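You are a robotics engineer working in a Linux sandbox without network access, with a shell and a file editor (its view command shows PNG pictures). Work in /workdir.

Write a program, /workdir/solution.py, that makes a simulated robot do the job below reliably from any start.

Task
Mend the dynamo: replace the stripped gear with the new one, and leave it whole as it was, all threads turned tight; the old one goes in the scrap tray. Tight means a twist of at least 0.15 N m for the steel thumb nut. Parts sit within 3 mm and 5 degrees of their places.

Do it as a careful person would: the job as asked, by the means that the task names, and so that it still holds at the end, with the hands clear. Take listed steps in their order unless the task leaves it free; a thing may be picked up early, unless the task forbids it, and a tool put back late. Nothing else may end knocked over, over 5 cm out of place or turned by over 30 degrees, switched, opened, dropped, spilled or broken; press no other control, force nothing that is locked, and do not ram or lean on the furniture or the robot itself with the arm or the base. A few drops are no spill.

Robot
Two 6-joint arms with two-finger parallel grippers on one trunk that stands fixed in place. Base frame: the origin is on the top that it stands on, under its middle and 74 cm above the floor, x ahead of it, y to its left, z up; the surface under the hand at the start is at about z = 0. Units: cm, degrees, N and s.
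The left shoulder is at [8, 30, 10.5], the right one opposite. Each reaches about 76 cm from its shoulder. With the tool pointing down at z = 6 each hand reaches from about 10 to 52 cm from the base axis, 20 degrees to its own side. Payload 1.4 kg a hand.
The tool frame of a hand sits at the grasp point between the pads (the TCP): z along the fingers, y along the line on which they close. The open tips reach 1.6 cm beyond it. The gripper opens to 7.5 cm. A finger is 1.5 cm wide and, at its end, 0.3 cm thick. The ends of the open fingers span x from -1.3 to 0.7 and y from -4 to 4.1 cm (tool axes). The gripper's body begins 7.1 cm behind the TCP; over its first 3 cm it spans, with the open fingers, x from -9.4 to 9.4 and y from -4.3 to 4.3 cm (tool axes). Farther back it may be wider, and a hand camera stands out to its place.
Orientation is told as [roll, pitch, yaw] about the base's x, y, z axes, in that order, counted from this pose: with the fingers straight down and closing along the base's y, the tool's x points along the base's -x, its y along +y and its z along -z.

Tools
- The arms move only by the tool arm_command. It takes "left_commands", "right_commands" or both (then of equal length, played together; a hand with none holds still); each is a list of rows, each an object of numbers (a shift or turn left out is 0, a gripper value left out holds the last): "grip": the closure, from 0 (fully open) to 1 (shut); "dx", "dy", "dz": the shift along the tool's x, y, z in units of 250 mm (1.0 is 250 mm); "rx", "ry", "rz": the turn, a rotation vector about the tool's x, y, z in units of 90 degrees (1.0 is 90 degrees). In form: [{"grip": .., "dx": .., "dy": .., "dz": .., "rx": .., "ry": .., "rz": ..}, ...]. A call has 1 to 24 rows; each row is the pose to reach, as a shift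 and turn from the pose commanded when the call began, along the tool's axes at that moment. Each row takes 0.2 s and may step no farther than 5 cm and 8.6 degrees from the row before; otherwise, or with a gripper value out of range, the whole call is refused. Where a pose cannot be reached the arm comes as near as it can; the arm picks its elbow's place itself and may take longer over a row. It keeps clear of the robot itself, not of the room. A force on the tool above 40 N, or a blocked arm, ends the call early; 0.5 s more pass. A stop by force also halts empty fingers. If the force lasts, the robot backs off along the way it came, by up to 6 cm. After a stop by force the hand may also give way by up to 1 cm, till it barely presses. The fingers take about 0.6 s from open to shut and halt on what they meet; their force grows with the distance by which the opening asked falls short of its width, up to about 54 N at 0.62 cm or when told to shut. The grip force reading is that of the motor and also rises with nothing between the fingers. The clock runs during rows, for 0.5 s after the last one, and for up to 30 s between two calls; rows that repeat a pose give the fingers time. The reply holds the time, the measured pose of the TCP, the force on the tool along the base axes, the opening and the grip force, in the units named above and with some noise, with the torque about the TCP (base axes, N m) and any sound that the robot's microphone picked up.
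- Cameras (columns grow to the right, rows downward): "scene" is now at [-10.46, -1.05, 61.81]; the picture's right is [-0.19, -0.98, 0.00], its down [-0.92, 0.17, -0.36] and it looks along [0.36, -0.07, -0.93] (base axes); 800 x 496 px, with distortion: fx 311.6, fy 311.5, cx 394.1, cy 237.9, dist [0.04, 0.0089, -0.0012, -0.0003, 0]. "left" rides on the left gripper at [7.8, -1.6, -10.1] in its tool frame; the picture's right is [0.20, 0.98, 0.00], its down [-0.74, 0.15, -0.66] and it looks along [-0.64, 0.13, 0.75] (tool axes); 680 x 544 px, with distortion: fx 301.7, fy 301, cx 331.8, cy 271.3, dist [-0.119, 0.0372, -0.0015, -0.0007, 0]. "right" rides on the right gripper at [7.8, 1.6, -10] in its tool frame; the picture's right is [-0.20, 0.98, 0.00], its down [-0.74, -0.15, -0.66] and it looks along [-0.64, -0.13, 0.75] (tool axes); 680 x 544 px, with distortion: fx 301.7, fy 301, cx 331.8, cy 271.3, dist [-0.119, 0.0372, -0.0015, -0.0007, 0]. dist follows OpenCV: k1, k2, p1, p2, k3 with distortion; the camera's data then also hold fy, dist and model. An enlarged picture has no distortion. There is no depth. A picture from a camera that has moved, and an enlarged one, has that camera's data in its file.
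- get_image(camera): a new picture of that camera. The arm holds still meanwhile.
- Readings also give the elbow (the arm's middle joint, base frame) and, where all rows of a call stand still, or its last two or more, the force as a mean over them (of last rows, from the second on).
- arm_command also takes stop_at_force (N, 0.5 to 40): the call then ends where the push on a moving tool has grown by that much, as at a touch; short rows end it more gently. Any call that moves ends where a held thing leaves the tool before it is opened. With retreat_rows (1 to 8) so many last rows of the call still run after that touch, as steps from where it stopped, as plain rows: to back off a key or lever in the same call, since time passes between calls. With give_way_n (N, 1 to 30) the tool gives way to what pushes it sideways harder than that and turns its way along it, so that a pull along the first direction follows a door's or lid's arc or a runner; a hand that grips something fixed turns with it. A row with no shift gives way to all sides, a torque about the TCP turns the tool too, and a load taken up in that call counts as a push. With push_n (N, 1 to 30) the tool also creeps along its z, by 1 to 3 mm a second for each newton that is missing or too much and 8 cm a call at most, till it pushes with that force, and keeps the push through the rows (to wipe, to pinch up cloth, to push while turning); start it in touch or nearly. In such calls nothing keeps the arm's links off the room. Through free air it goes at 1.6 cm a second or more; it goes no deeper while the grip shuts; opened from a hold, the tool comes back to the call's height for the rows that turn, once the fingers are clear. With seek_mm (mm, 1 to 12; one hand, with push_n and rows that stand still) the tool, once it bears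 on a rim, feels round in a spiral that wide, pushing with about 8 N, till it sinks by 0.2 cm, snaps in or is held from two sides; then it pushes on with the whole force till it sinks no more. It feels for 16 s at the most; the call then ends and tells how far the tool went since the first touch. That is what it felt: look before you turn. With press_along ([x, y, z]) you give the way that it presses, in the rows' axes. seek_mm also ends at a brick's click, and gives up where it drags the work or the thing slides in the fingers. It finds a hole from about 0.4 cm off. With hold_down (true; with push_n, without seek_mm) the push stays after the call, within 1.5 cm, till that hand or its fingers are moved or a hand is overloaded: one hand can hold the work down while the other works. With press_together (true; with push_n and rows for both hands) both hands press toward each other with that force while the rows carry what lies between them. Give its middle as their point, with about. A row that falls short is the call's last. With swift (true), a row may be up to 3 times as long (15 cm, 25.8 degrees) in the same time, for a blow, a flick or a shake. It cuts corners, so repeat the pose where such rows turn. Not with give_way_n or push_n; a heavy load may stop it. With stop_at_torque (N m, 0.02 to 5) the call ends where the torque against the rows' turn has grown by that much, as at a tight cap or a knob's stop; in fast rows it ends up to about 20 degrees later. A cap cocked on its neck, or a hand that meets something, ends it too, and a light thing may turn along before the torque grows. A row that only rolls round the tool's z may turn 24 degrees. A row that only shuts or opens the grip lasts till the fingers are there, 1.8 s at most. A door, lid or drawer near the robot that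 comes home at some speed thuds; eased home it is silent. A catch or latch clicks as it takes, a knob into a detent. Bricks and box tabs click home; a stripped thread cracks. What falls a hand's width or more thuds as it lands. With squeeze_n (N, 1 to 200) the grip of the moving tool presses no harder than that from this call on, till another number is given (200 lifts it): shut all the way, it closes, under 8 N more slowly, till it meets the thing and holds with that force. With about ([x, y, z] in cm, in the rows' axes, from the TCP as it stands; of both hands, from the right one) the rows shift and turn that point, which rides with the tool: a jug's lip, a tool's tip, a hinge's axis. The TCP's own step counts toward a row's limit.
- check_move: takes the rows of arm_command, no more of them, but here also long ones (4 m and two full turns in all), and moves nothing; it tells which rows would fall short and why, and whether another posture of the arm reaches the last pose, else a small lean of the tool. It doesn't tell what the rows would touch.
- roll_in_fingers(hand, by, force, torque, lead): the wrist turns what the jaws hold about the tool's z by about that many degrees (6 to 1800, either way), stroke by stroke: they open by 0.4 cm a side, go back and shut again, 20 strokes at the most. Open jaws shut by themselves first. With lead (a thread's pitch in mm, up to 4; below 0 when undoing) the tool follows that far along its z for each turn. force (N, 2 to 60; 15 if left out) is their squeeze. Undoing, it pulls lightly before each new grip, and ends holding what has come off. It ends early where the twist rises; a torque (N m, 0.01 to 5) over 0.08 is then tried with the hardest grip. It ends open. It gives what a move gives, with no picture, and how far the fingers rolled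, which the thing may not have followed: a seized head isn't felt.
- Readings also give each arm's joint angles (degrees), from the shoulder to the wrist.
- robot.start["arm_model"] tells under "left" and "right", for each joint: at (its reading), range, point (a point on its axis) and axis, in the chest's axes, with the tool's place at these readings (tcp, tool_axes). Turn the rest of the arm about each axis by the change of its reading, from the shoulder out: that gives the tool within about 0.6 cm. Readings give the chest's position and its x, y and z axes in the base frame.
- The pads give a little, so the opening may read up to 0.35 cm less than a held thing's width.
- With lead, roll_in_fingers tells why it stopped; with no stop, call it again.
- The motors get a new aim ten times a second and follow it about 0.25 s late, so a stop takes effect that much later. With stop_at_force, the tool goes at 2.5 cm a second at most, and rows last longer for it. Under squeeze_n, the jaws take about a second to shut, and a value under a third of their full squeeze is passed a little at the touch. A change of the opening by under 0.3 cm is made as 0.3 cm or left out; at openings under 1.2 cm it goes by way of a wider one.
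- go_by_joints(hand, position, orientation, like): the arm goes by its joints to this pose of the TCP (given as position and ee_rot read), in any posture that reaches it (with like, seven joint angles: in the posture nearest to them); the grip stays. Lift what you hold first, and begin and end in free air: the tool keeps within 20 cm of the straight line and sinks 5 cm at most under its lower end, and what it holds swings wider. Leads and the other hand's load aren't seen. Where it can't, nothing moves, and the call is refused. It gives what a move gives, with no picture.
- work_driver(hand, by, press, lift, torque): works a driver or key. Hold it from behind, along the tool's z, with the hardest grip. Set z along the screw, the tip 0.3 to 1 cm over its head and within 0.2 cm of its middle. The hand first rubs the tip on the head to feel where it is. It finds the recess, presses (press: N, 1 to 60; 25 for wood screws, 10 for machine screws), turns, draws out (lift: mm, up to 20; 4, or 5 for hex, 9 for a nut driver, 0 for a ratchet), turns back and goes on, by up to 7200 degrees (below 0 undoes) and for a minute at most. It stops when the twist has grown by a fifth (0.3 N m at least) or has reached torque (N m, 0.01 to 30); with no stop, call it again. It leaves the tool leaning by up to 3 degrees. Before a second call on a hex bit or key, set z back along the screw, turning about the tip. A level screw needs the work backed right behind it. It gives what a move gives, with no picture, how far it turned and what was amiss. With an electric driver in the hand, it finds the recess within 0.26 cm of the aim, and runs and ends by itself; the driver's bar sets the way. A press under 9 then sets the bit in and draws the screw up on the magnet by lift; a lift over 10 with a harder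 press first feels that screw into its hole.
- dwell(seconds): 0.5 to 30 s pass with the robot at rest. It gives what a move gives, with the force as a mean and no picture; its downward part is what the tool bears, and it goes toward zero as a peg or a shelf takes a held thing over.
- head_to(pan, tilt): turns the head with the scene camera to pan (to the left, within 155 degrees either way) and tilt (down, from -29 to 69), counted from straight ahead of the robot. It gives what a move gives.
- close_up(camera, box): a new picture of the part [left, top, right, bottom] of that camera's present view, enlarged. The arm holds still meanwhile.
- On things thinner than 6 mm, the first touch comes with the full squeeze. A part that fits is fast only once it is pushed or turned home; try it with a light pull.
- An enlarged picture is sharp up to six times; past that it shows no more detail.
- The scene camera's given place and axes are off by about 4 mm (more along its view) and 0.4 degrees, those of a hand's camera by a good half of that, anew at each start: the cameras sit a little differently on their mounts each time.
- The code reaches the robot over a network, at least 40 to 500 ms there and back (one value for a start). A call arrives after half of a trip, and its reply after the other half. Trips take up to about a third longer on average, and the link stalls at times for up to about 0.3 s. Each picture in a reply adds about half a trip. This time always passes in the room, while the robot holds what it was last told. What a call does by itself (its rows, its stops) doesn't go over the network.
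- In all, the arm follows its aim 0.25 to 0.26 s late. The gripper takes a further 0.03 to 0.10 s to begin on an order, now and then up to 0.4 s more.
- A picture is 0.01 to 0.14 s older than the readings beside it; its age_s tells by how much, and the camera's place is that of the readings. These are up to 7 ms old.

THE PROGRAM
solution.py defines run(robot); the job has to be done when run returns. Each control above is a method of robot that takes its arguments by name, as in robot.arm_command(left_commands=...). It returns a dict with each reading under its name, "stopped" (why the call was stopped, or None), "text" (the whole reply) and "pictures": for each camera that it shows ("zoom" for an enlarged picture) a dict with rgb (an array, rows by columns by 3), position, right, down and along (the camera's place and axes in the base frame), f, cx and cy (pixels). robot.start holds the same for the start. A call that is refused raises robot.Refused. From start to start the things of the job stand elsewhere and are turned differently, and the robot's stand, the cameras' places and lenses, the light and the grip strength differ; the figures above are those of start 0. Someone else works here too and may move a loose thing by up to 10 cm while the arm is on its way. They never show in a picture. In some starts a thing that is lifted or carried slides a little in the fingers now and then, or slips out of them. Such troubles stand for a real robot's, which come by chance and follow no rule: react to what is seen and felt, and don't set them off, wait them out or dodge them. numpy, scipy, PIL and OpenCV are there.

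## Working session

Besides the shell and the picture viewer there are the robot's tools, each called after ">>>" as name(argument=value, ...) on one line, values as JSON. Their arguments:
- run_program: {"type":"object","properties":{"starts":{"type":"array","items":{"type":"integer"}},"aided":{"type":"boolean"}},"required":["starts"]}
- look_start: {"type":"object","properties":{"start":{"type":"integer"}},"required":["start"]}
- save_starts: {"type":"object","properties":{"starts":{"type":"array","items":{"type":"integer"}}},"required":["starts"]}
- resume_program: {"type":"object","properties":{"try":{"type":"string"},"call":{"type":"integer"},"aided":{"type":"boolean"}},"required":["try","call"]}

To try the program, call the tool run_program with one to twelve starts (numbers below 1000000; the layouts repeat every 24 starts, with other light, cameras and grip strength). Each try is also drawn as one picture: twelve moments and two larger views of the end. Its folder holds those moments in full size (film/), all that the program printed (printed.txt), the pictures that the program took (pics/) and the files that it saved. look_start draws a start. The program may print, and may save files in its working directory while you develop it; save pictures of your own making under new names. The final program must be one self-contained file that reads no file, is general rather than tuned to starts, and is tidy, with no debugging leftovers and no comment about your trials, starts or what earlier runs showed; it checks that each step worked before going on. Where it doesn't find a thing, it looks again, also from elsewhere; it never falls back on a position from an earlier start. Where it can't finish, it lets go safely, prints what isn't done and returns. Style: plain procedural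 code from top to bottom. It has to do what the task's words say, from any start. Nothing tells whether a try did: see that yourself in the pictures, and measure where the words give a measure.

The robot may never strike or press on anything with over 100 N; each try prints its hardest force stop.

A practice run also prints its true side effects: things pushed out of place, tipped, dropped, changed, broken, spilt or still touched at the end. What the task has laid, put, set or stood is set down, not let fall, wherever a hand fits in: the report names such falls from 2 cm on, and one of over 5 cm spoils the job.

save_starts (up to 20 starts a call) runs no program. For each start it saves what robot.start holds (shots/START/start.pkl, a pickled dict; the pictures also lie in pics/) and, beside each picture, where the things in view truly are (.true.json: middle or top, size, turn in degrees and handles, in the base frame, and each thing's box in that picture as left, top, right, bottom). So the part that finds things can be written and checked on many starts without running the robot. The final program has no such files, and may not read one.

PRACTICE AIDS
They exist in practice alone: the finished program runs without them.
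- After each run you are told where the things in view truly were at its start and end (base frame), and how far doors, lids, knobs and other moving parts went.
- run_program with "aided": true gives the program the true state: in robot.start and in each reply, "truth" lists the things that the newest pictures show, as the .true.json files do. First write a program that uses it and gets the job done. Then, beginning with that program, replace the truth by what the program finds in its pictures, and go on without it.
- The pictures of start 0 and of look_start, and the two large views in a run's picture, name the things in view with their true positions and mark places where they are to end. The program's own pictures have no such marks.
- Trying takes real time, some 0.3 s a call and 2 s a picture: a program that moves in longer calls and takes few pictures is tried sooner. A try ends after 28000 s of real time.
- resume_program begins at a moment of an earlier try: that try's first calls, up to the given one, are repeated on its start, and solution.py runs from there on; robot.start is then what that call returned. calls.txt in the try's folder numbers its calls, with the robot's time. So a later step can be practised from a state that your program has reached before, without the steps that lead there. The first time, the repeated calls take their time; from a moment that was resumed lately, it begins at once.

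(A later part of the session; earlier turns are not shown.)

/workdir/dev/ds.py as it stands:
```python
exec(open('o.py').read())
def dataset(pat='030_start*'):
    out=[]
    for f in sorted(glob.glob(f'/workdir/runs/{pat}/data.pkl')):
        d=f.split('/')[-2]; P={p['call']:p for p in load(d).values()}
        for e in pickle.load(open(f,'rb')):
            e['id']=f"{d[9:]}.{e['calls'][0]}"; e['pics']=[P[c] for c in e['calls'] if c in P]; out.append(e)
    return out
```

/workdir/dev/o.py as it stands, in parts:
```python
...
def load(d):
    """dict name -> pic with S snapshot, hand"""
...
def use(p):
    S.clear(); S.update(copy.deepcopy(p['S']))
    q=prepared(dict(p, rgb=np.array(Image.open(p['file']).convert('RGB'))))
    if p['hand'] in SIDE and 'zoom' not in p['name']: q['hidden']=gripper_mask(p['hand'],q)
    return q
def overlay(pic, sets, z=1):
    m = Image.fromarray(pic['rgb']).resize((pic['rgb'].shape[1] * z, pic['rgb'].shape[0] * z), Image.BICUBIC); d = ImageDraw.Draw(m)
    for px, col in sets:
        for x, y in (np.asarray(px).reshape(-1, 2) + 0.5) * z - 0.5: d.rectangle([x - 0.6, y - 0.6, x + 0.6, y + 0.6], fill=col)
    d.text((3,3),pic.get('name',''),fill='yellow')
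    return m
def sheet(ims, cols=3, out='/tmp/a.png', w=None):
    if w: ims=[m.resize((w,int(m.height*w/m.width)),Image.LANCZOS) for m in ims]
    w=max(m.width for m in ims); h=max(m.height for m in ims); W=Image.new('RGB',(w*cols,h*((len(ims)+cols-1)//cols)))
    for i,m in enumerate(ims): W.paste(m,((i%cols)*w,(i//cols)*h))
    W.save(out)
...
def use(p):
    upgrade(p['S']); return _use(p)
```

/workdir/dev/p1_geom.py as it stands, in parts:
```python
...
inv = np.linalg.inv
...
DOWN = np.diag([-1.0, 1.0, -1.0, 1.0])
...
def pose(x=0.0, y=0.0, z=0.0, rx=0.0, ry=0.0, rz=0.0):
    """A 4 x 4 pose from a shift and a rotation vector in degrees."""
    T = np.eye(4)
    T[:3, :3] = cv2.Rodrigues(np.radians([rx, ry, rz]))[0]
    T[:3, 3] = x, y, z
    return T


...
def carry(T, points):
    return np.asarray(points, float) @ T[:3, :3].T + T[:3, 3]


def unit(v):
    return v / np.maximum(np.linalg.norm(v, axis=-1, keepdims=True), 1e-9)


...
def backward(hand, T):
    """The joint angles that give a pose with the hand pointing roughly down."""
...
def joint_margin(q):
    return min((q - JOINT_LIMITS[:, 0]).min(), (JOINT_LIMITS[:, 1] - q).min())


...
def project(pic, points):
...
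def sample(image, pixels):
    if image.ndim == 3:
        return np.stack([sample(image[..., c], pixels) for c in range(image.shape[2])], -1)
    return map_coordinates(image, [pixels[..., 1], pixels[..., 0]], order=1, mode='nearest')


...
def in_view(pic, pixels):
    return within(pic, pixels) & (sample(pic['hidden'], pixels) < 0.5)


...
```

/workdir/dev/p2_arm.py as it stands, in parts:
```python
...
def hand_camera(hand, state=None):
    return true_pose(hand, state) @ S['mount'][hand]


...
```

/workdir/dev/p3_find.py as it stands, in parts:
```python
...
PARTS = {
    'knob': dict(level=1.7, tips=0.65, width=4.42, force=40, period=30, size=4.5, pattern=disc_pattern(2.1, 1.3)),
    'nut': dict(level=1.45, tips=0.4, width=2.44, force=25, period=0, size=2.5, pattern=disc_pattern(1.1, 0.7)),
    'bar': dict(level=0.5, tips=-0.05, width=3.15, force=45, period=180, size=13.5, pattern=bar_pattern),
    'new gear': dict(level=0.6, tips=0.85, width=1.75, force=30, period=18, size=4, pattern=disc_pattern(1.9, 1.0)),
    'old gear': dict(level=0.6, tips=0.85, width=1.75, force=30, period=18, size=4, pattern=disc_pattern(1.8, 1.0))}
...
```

View /tmp/a.png

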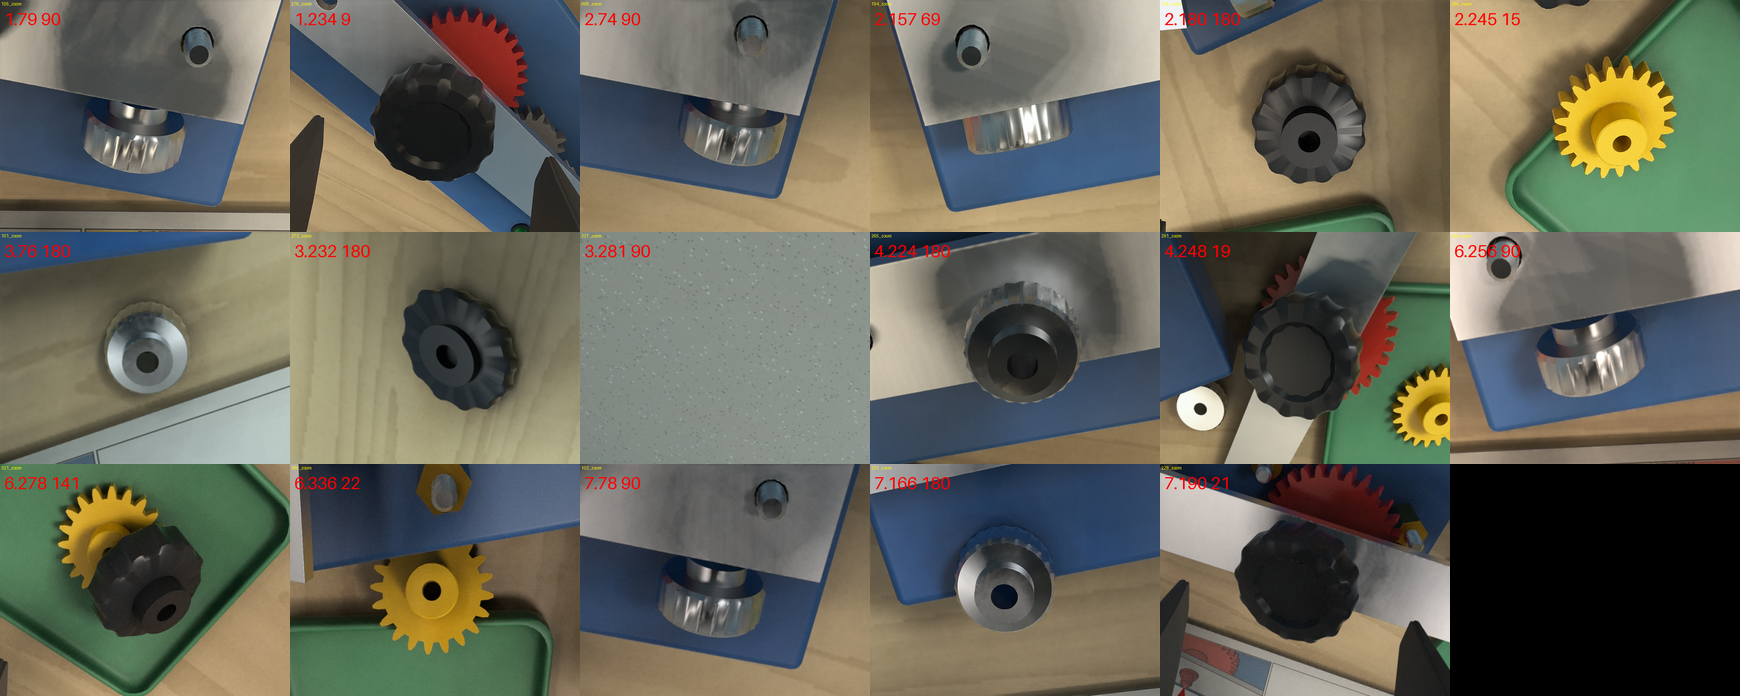

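```bash
cd /workdir/dev; cat > p3_more.py <<'E'


# ---------------------------------------------------------------- recognising a part that has fallen

# The round parts as stacks of cylinders (radius, low, high) with further rings on their faces (radius, level),
# the level of the middle of the widest cylinder, and the size of the smallest detail that counts.
SOLIDS = {
    'nut': dict(stack=[(0.75, 0, 0.4), (1.21, 0.6, 1.45)], rings=[(0.335, 0), (0.335, 1.45)], waist=1.0, grain=0.08),
    'knob': dict(stack=[(1.0, 0, 0.8), (2.25, 1.05, 1.95)], rings=[(0.36, 0), (1.4, 2.25)], waist=1.5, grain=0.15),
    'new gear': dict(stack=[(0.875, 0.6, 1.8), (1.98, 0, 0.6)], rings=[(0.325, 0), (0.325, 1.8)], waist=0.3, grain=0.18)}
SOLIDS['old gear'] = SOLIDS['new gear']
LEANS = [pose(rz=azimuth) @ pose(ry=lean) for lean in (0, 20, 40, 65, 90, 115, 140, 160, 180)
         for azimuth in np.linspace(0, 360, int(1 + 18 * np.sin(np.radians(lean))), endpoint=False)]


def solid_outline(name, eye):
    """Points and directions along those edges of a round part that an eye sees, with the part's waist as origin."""
    solid, parts = SOLIDS[name], []
    eye = eye + [0, 0, solid['waist']]
    for radius, level in [(r, z) for r, *levels in solid['stack'] for z in levels] + solid['rings']:
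        a = np.linspace(0, 2 * np.pi, int(3.2 * radius / solid['grain']), endpoint=False)
        parts.append(np.stack([radius * np.cos(a), radius * np.sin(a), level + 0 * a, -np.sin(a), np.cos(a), 0 * a], 1))
    for radius, low, high in solid['stack']:
        z = np.arange(low + solid['grain'], high, 2 * solid['grain'])
        for side in (-1, 1) if np.hypot(*eye[:2]) > 0.3 * abs(eye[2]) else ():
            a = np.arctan2(eye[1], eye[0]) + side * np.arccos(min(radius / np.hypot(*eye[:2]), 1))
            parts.append(np.stack(np.broadcast_arrays(radius * np.cos(a), radius * np.sin(a), z, 0, 0, 1), 1))
    points, along = np.hsplit(np.vstack(parts), 2)
    rays = points[:, None] + unit(eye - points)[:, None] * np.geomspace(0.1, 4, 14)[:, None]
    out, up = np.hypot(rays[..., 0], rays[..., 1]), rays[..., 2]
    hidden = np.any([(out < r - 0.01) & (up > low + 0.01) & (up < high - 0.01) for r, low, high in solid['stack']], (0, 2))
    return points[~hidden] - [0, 0, solid['waist']], along[~hidden]


def facing_view(pic, camera, point, half, grain):
    """A picture redrawn as if the camera faced a point, with a field of its edges' doubled directions."""
    aim = unit(point - camera[:3, 3])
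    turn = Rotation.align_vectors([aim], [camera[:3, 2]])[0].as_rotvec(degrees=True)
    T = pose(*camera[:3, 3], *turn) @ pose(*-camera[:3, 3]) @ camera
    size = int(half / grain)
    view = dict(f=np.linalg.norm(point - camera[:3, 3]) / grain, cx=size, cy=size, pose=T)
    x, y = np.meshgrid(*[np.arange(-size, size + 1) / view['f']] * 2)
    pixels = project(pic, carry(inv(camera) @ T, np.stack([x, y, 1 + 0 * x], -1)))
    tone = sample(cv2.GaussianBlur(pic['tone'], (0, 0), 0.7 * pic['f'] / view['f']), pixels)
    down, right = np.gradient(tone, axis=(0, 1))
    field = np.sum((right + 1j * down) ** 2, -1) * in_view(pic, pixels)
    return dict(view, field=field / (np.abs(field) + 0.04 ** 2), colour=sample(pic['soft'], pixels))


def template(view, name, T):
    """The pixels of a part's edges in a view and the weights that the field gets there; T is in the view's frame."""
    points, along = solid_outline(name, inv(T)[:3, 3])
    at = project(view, carry(T, points))
    tangent = (project(view, carry(T, points + 0.02 * along)) - at) @ [1, 1j]
    return at, -np.conj(tangent ** 2) / (np.abs(tangent) + 1e-9) / np.abs(tangent).sum()


def likeness(view, name, T):
    at, weights = template(view, name, inv(view['pose']) @ T)
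    return np.real(sample(view['field'], at) @ weights)


def candidates(view, name, levels, count):
    """The poses of a round part's waist that fit a view best, each with its score."""
    found, size, camera = [], view['cx'], view['pose']
    spectrum = np.fft.fft2(view['field'])
    for level in levels:
        distance = (level - camera[2, 3]) / camera[2, 2]
        for lean in LEANS:
            T = inv(camera) @ lean
            T[:3, 3] = 0, 0, distance
            at, weights = template(view, name, T)
            kernel = np.zeros_like(spectrum)
            column, row = (size - np.round(at).astype(int)).T % len(kernel)
            np.add.at(kernel, (row, column), weights)
            scores = np.fft.ifft2(spectrum * np.fft.fft2(kernel)).real
            row, column = np.unravel_index(scores.argmax(), scores.shape)
            ray = unit(np.array([column - size, row - size, view['f']]))
            found.append((scores.max(), camera @ pose(0, 0, 0, *np.degrees([-ray[1], ray[0], 0])) @ T))
    return sorted(found, key=lambda c: -c[0])[:count]


def refined(view, name, T):
    """Climb from a pose to the one that fits best; give the score and the pose."""
    grain, best = SOLIDS[name]['grain'], likeness(view, name, T)
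    for scale in (1.0, 1.0, 0.5, 0.5, 0.25):
        for step in np.diag([grain, grain, 0.5, 8, 8]) * scale:
            for sign in (1, -1):
                for _ in range(4):
                    trial = T @ pose(0, 0, 0, *sign * step[3:], 0)
                    trial[:3, 3] += view['pose'][:3, :3] @ step[:3] * sign
                    score = likeness(view, name, trial)
                    if score <= best:
                        break
                    best, T = score, trial
    return best, T


def lean_of(T):
    return np.degrees(np.arccos(np.clip(T[2, 2], -1, 1)))
E
cat > t36.py <<'E'
exec(open('ds.py').read())
import time,sys
from multiprocessing import Pool
def trace(*a): pass
D=[e for e in dataset() if e['name']!='bar' and e['truth']['centre'][2]>-1]
def draw(pic,cam,name,T):
    U=inv(cam)@T; return project(pic,carry(U,solid_outline(name,inv(U)[:3,3])[0]))
def work(i):
    e=D[i]; name=e['name']; c=np.array(e['truth']['centre']); out=f"{e['id']:6s} {name:8s} {e['truth']['tilt']:3d} "; ims=[]
    for p in e['pics']:
        if 'zoom' not in p['name']: continue
        pic=use(p); cam=hand_camera(e['hand']); t0=time.time()
        view=facing_view(pic,cam,c,1.5*PARTS[name]['size'],SOLIDS[name]['grain'])
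        cs=candidates(view,name,c[2]+np.array([-1.3,0,1.3]),300)
        pick=[]
        for s,T in cs:
            if all(T[:3,2]@U[:3,2]<0.88 or np.linalg.norm((T-U)[:2,3])>0.8 for U in pick) and len(pick)<6: pick.append(T)
        rs=sorted([refined(view,name,T) for T in pick],key=lambda r:-r[0]); s,T=rs[0]
        o=[r for r in rs if r[1][:3,2]@T[:3,2]<0.7]
        out+=f"| {s:.2f} {lean_of(T):4.0f} {(T[:3,3]-c).round(1)} 2nd {o[0][0] if o else 0:.2f} {'BAD' if abs(lean_of(T)-e['truth']['tilt'])>20 else '   '}"
        m=overlay(pic,[(draw(pic,cam,name,T)+d,'lime') for d in ([0,0],[1,0],[0,1],[1,1])]); ImageDraw.Draw(m).text((10,20),f"{e['id']} {e['truth']['tilt']}/{lean_of(T):.0f}",fill='red',font_size=40); ims.append((e['id'],m))
    return out+f" {time.time()-t0:.1f}s",ims
if __name__=='__main__':
    with Pool(2) as pool: R=pool.map(work,range(len(D)))
    for s,_ in R: print(s)
    pickle.dump([m for _,ims in R for m in ims],open('/tmp/ims.pkl','wb'))
E
OMP_NUM_THREADS=1 timeout 500 python3 t36.py
```

```text
1.79   nut       90 | 0.63  122 [ 1.9 -0.3  0.1] 2nd 0.55 BAD| 0.74   46 [-0.1 -2.8  0.7] 2nd 0.67 BAD 0.4s
1.163  nut        0 | 0.86   26 [ 0.7 -0.5 -0.9] 2nd 0.53 BAD| 0.65  136 [ 2.7  2.  -0.1] 2nd 0.55 BAD 0.4s
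1.187  nut        0 | 0.83   21 [ 0.4 -0.2  0.1] 2nd 0.00 BAD| 0.67  137 [ 3.1  1.6 -0.4] 2nd 0.62 BAD 0.4s
1.212  nut        0 | 0.89   19 [ 0.3 -0.9 -0.8] 2nd 0.00    | 0.81    6 [-0.5 -0.5  0.7] 2nd 0.00     0.4s
1.234  knob       9 | 0.71   21 [-0.1 -0.1 -0.1] 2nd 0.66    | 0.66   77 [-2.6 -2.4  1.8] 2nd 0.63 BAD 0.4s
2.74   nut       90 | 0.48  116 [ 1.5  0.7 -1.9] 2nd 0.46 BAD| 0.54  119 [ 2.   0.4 -1.3] 2nd 0.46 BAD 0.4s
2.157  nut       69 | 0.53  119 [ 0.6 -0.4  2.2] 2nd 0.52 BAD| 0.60  123 [-2.  -0.3 -3.5] 2nd 0.37 BAD 0.4s
2.180  knob     180 | 0.77  175 [-0.2 -0.1  1. ] 2nd 0.68    | 0.79  178 [-0.9 -0.9  1.6] 2nd 0.75     0.4s
2.245  new gear  15 | 0.70  128 [-0.9 -0.2  1.6] 2nd 0.67 BAD| 0.73  108 [ 0.   0.8 -0.7] 2nd 0.68 BAD 0.4s
3.76   nut      180 | 0.73   29 [ 0.1  0.  -0.1] 2nd 0.72 BAD| 0.78  180 [-0.1  0.1  0.1] 2nd 0.75     0.4s
3.159  nut        0 | 0.81   34 [ 0.8 -0.5 -0.9] 2nd 0.59 BAD| 0.80    5 [ 0.2 -0.2  0.1] 2nd 0.72     0.4s
3.182  nut        0 | 0.86    9 [ 0.3 -0.3 -0.5] 2nd 0.61    | 0.69   37 [ 1.9 -0.6 -1.8] 2nd 0.53 BAD 0.4s
3.207  nut        0 | 0.87   22 [ 0.5 -0.6 -0.7] 2nd 0.56 BAD| 0.79    4 [-0.2 -0.3  0.6] 2nd 0.54     0.4s
3.232  knob     180 | 0.83  178 [-1.1 -0.6  0.5] 2nd 0.71    | 0.82  177 [-1.2 -0.6  0.5] 2nd 0.71     0.4s
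4.91   nut        0 | 0.95   23 [ 0.3 -0.2 -0.8] 2nd 0.67 BAD| 0.63   36 [ 1.3 -0.2 -1.7] 2nd 0.55 BAD 0.4s
4.224  nut      180 | 0.73   71 [ 0.6  0.3 -1. ] 2nd 0.72 BAD| 0.78    5 [-1.2 -0.1  0.9] 2nd 0.76 BAD 0.4s
4.248  knob      19 | 0.61   32 [ 0.4 -0.  -0.1] 2nd 0.57    | 0.53  114 [ 4.1 -3.8 -1.2] 2nd 0.46 BAD 0.4s
6.82   nut        0 | 0.85   22 [ 0.3  0.2 -0.3] 2nd 0.52 BAD| 0.62   41 [ 1.5  0.3 -1.2] 2nd 0.57 BAD 0.4s
6.106  nut        0 | 0.84   20 [ 0.2  0.1 -0.2] 2nd 0.57 BAD| 0.69   38 [ 1.1  0.2 -0.5] 2nd 0.61 BAD 0.4s
6.131  nut        0 | 0.88   25 [ 0.1  0.7 -0.3] 2nd 0.59 BAD| 0.85    1 [-0.1  0.6  0.4] 2nd 0.72     0.4s
6.256  nut       90 | 0.72  119 [ 2.2  2.4 -0.4] 2nd 0.66 BAD| 0.76  135 [-1.3  2.4  1.9] 2nd 0.72 BAD 0.4s
6.278  knob     141 | 0.75   36 [-0.2  0.1  0.5] 2nd 0.74 BAD| 0.76  140 [-0.2  0.1  0.3] 2nd 0.74     0.4s
6.336  new gear  22 | 0.66  120 [ 3.9  1.9 -2.1] 2nd 0.54 BAD| 0.61   66 [ 3.2  1.4 -2.8] 2nd 0.60 BAD 0.4s
7.78   nut       90 | 0.62  114 [ 1.1 -0.  -0.5] 2nd 0.55 BAD| 0.56  123 [-1.7 -0.4 -3.9] 2nd 0.40 BAD 0.4s
7.166  nut      180 | 0.75   17 [ 0.3 -0.4 -0.5] 2nd 0.67 BAD| 0.76  178 [-1.  -0.2  1. ] 2nd 0.73     0.4s
7.190  knob      21 | 0.68   20 [-0.3 -0.4  0.9] 2nd 0.68    | 0.64   51 [-2.5  0.5 -1.8] 2nd 0.60 BAD 0.4s
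```

```bash
cd /workdir/dev; cat > t37.py <<'E'
exec(open('o.py').read())
import sys
I=pickle.load(open('/tmp/ims.pkl','rb')); sheet([m for k,m in I if k in sys.argv[1:]],6,w=290)
E
python3 t37.py 1.79 1.163 2.74 2.245 3.76 4.224 6.256 6.336 7.166
```

```text
(no output)
```

View /tmp/a.png

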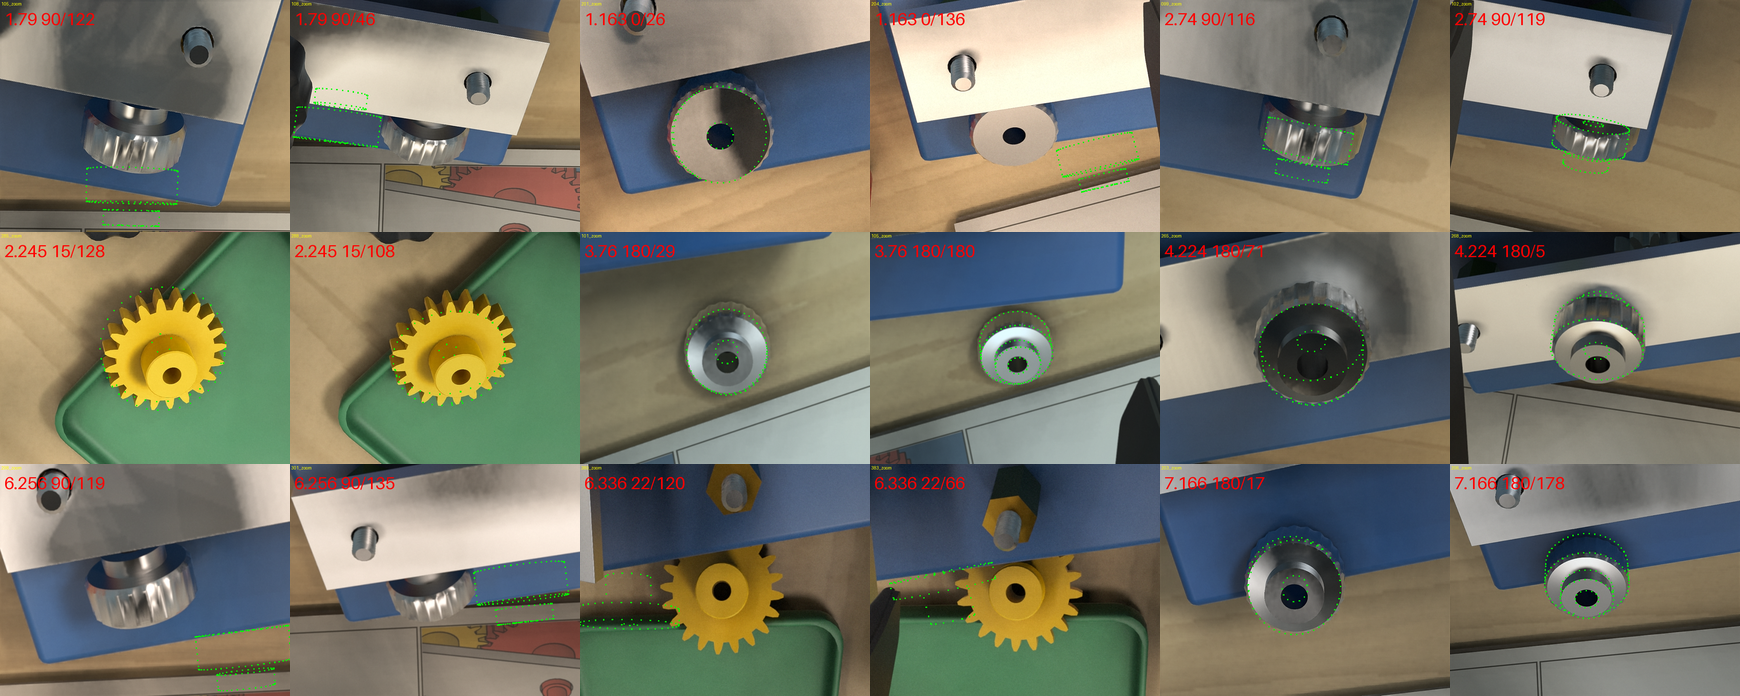

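```bash
cd /workdir/dev; python3 - <<'E'
s=open('p3_more.py').read()
a=s.index("def facing_view"); b=s.index("def lean_of")
s=s[:a]+'''def facing_view(pic, camera, name, point, half):
    """A picture redrawn as if the camera faced a point, as a field of the doubled directions of a part's possible edges."""
    grain = SOLIDS[name]['grain']
    turn = Rotation.align_vectors([point - camera[:3, 3]], [camera[:3, 2]])[0].as_rotvec(degrees=True)
    T = pose(*camera[:3, 3], *turn) @ pose(*-camera[:3, 3]) @ camera
    size = int(half / grain)
    view = dict(f=np.linalg.norm(point - camera[:3, 3]) / grain, cx=size, cy=size, pose=T)
    x, y = np.meshgrid(*[np.arange(-size, size) / view['f']] * 2)
    pixels = project(pic, carry(inv(camera) @ T, np.stack([x, y, 1 + 0 * x], -1)))
    tone = sample(cv2.GaussianBlur(pic['tone'], (0, 0), BL * pic['f'] / view['f']), pixels)
    down, right = np.gradient(tone, axis=(0, 1))
    field = np.sum((right + 1j * down) ** 2, -1) * in_view(pic, pixels)
    coloured = (is_yellow if name == 'new gear' else is_plain)(sample(pic['soft'], pixels))
    near = np.minimum(4 * cv2.GaussianBlur(coloured.astype(np.float32), (0, 0), 2.5), 1)
    return dict(view, field=near * field / (np.abs(field) + C0 ** 2))


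def template(view, name, T):
    """The pixels of a part's edges in a view, and the weights that the field gets there."""
    T = inv(view['pose']) @ T
    points, along = solid_outline(name, inv(T)[:3, 3])
    at = project(view, carry(T, points))
    tangent = (project(view, carry(T, points + SOLIDS[name]['grain'] * along)) - at) @ [1, 1j]
    crowd = np.exp(-np.sum((at[:, None] - at) ** 2, -1) / 4) @ np.abs(tangent)
    return at, -np.conj(tangent ** 2) / (np.abs(tangent) * crowd + 1e-9) / 55


def likeness(views, name, T):
    total = 0
    for view in views:
        at, weights = template(view, name, T)
        total += np.real(sample(view['field'], at) @ weights) - BIAS * np.abs(weights).sum()
    return total / len(views)


def candidates(views, name, point, half, levels):
    """For each lean and level, the place of a round part's waist that fits the views best, with its score."""
    found, grain = [], SOLIDS[name]['grain']
    spectra = [np.fft.fft2(view['field']) for view in views]
    for level in levels:
        grid = np.stack(np.meshgrid(*[np.arange(-half, half, grain)] * 2, [0]), -1)[:, :, 0] + [*point[:2], level]
        pixels = [project(view, carry(inv(view['pose']), grid)) for view in views]
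        for lean in LEANS:
            total = 0
            for view, spectrum, where in zip(views, spectra, pixels):
                at, weights = template(view, name, pose(*point[:2], level) @ lean)
                kernel = np.zeros_like(spectrum)
                column, row = np.round(project(view, carry(inv(view['pose']), [*point[:2], level])) - at).astype(int).T
                np.add.at(kernel, (row, column), weights)
                scores = np.fft.ifft2(spectrum * np.fft.fft2(kernel)).real - BIAS * np.abs(weights).sum()
                total += cv2.dilate(sample(scores, where), np.ones((SL, SL))) / len(views)
            best = np.unravel_index(total.argmax(), total.shape)
            found.append((total[best], pose(*grid[best]) @ lean))
    return sorted(found, key=lambda c: -c[0])


def refined(views, name, T):
    """Climb from a pose to the one that fits best, shifting each view a little as well; give the score and the pose."""
    grain, views = SOLIDS[name]['grain'], [dict(view) for view in views]
    shifts = np.stack(np.meshgrid(*[np.arange(-1.5, 1.6, 0.5)] * 2), -1).reshape(-1, 2)
    for scale in (1.0, 1.0, 0.5, 0.5, 0.25):
        for view in views:
            at, weights = template(view, name, T)
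            dx, dy = shifts[np.real(sample(view['field'], at + shifts[:, None]) @ weights).argmax()]
            view.update(cx=view['cx'] + dx, cy=view['cy'] + dy)
        best = likeness(views, name, T)
        for step in np.diag([grain, grain, 2 * grain, 8, 8]) * scale:
            for sign in (1, -1):
                for _ in range(4):
                    trial = pose(*sign * step[:3]) @ T @ pose(0, 0, 0, *sign * step[3:], 0)
                    score = likeness(views, name, trial)
                    if score <= best:
                        break
                    best, T = score, trial
    return best, T


BL, C0, BIAS, SL = 0.7, 0.04, 0.25, 3


'''+s[b:]
open('p3_more.py','w').write(s)
E
cat > t36.py <<'E'
exec(open('ds.py').read())
import time,sys
from multiprocessing import Pool
def trace(*a): pass
for a in sys.argv[1:]: exec(a)
D=[e for e in dataset() if e['name']!='bar' and e['truth']['centre'][2]>-1]
def draw(pic,cam,name,T):
    U=inv(cam)@T; return project(pic,carry(U,solid_outline(name,inv(U)[:3,3])[0]))
def work(i):
    e=D[i]; name=e['name']; c=np.array(e['truth']['centre']); out=f"{e['id']:6s} {name:8s} {e['truth']['tilt']:3d} "; ims=[]; views=[]; pics=[]; t0=time.time()
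    for p in e['pics']:
        if 'zoom' not in p['name']: continue
        pic=use(p); cam=hand_camera(e['hand']); pics.append((pic,cam))
        views.append(facing_view(pic,cam,name,c,48*SOLIDS[name]['grain']))
    cs=candidates(views,name,c,2.0,c[2]+np.array([-1.1,-0.5,0.1,0.7,1.3]))
    pick=[]
    for s,T in cs:
        if all(T[:3,2]@U[:3,2]<0.88 or np.linalg.norm((T-U)[:2,3])>0.8 for U in pick) and len(pick)<5: pick.append(T)
    rs=sorted([refined(views,name,T) for T in pick],key=lambda r:-r[0]); s,T=rs[0]
    o=[r for r in rs if r[1][:3,2]@T[:3,2]<0.7]
    bad=abs(lean_of(T)-e['truth']['tilt'])>20
    out+=f"| {s:.2f} {lean_of(T):4.0f} {(T[:3,3]-c).round(1)} 2nd {o[0][0] if o else 0:.2f} {'BAD' if bad else '   '}"
    for pic,cam in pics:
        m=overlay(pic,[(draw(pic,cam,name,T)+d,'lime') for d in ([0,0],[1,0],[0,1],[1,1])]); ImageDraw.Draw(m).text((10,20),f"{e['id']} {e['truth']['tilt']}/{lean_of(T):.0f}",fill='red',font_size=40); ims.append((e['id'],m))
    return out+f" {time.time()-t0:.1f}s",ims
if __name__=='__main__':
    with Pool(2) as pool: R=pool.map(work,range(len(D)))
    for s,_ in R:
        if 'Q' not in globals() or 'BAD' in s: print(s)
    pickle.dump([m for _,ims in R for m in ims],open('/tmp/ims.pkl','wb'))
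E
OMP_NUM_THREADS=1 timeout 500 python3 t36.py
```

```text
1.79   nut       90 | 0.10  115 [ 0.9 -0.4  0.1] 2nd 0.09 BAD 2.1s
1.163  nut        0 | 0.16    0 [-0.2 -0.1  0.7] 2nd 0.00     1.9s
1.187  nut        0 | 0.06   42 [ 0.5 -0.3  0.1] 2nd 0.03 BAD 1.8s
1.212  nut        0 | 0.35   18 [ 0.2 -0.9 -0.5] 2nd 0.26     1.8s
1.234  knob       9 | 0.31    9 [-0.1 -0.1  0.7] 2nd 0.23     1.7s
2.74   nut       90 | 0.12   65 [ 1.1 -0.2 -0.5] 2nd 0.10 BAD 2.1s
2.157  nut       69 | 0.08  115 [-0.2 -0.1  0.7] 2nd 0.07 BAD 1.9s
2.180  knob     180 | 0.38  178 [-0.2  0.1  0.1] 2nd 0.29     1.7s
2.245  new gear  15 | 0.26   16 [-1.1 -0.2  1.3] 2nd 0.18     1.4s
3.76   nut      180 | 0.47  180 [-0.2  0.   0.1] 2nd 0.30     2.1s
3.159  nut        0 | 0.38    2 [-0.3 -0.2  0.7] 2nd 0.22     1.9s
3.182  nut        0 | 0.34    2 [ 0.1 -0.2  0.1] 2nd 0.24     1.9s
3.207  nut        0 | 0.34   21 [ 0.4 -0.7 -0.5] 2nd 0.25 BAD 1.9s
3.232  knob     180 | 0.44  180 [-1.  -0.4 -0.5] 2nd 0.34     1.8s
4.91   nut        0 | 0.30    0 [-0.2 -0.1  0.1] 2nd 0.23     1.8s
4.224  nut      180 | 0.33  180 [-0.3  0.1  0.1] 2nd 0.23     2.0s
4.248  knob      19 | 0.22   12 [-0.2 -0.2  0.5] 2nd 0.19     1.7s
6.82   nut        0 | 0.33    4 [-0.3 -0.2  0.7] 2nd 0.16     1.8s
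6.106  nut        0 | 0.34    6 [-0.6 -0.2  1.3] 2nd 0.24     1.9s
6.131  nut        0 | 0.39    3 [0.  0.6 0.1] 2nd 0.28     1.8s
6.256  nut       90 | 0.11   90 [-0.4 -0.2  0.7] 2nd 0.08     2.0s
6.278  knob     141 | 0.44  140 [-0.3 -0.1  0.6] 2nd 0.38     1.8s
6.336  new gear  22 | 0.09   36 [-0.   1.3 -1.2] 2nd 0.08     1.4s
7.78   nut       90 | 0.17  115 [ 1.4 -0.2 -0.5] 2nd 0.16 BAD 2.0s
7.166  nut      180 | 0.42  177 [-0.2 -0.3  0.1] 2nd 0.29     2.0s
7.190  knob      21 | 0.28   14 [-0.2 -0.5  0.7] 2nd 0.24     1.7s
```

```bash
cd /workdir/dev; python3 - <<'E'
exec(open('o.py').read())
for r in (20,24,28,32):
    row=[]
    for roll in (0,30,60,90,120,150,180):
        m=[]
        for t in (-42,0,42):
            T=pose(6+r,30,2.0,rz=roll)@pose(ry=t)@DOWN
            q=backward('left',T); m.append(joint_margin(q))
        row.append('/'.join(f'{x:.0f}' for x in m))
    print(r,row)
print(backward('left',pose(34,30,2.0,rz=90)@pose(ry=42)@DOWN), backward('left',pose(34,30,2.0,rz=0)@pose(ry=42)@DOWN))
E
```

```text
20 ['11/37/4', '16/37/7', '28/37/15', '0/36/29', '-26/10/25', '-46/-24/4', '-62/-62/-62']
24 ['16/37/-2', '21/37/1', '34/37/12', '4/37/29', '-24/8/30', '-45/-26/-8', '-62/-62/-62']
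28 ['22/35/-10', '27/35/-5', '41/36/7', '7/37/27', '-22/6/29', '-44/-27/-15', '-62/-62/-62']
32 ['30/32/-22', '35/32/-15', '48/33/2', '10/35/25', '-21/5/24', '-43/-27/-20', '-62/-62/-62']
[-27.228  28.163 113.706  60.521  53.488  55.302] [-0.    55.213 68.719 98.069 90.     0.   ]
```

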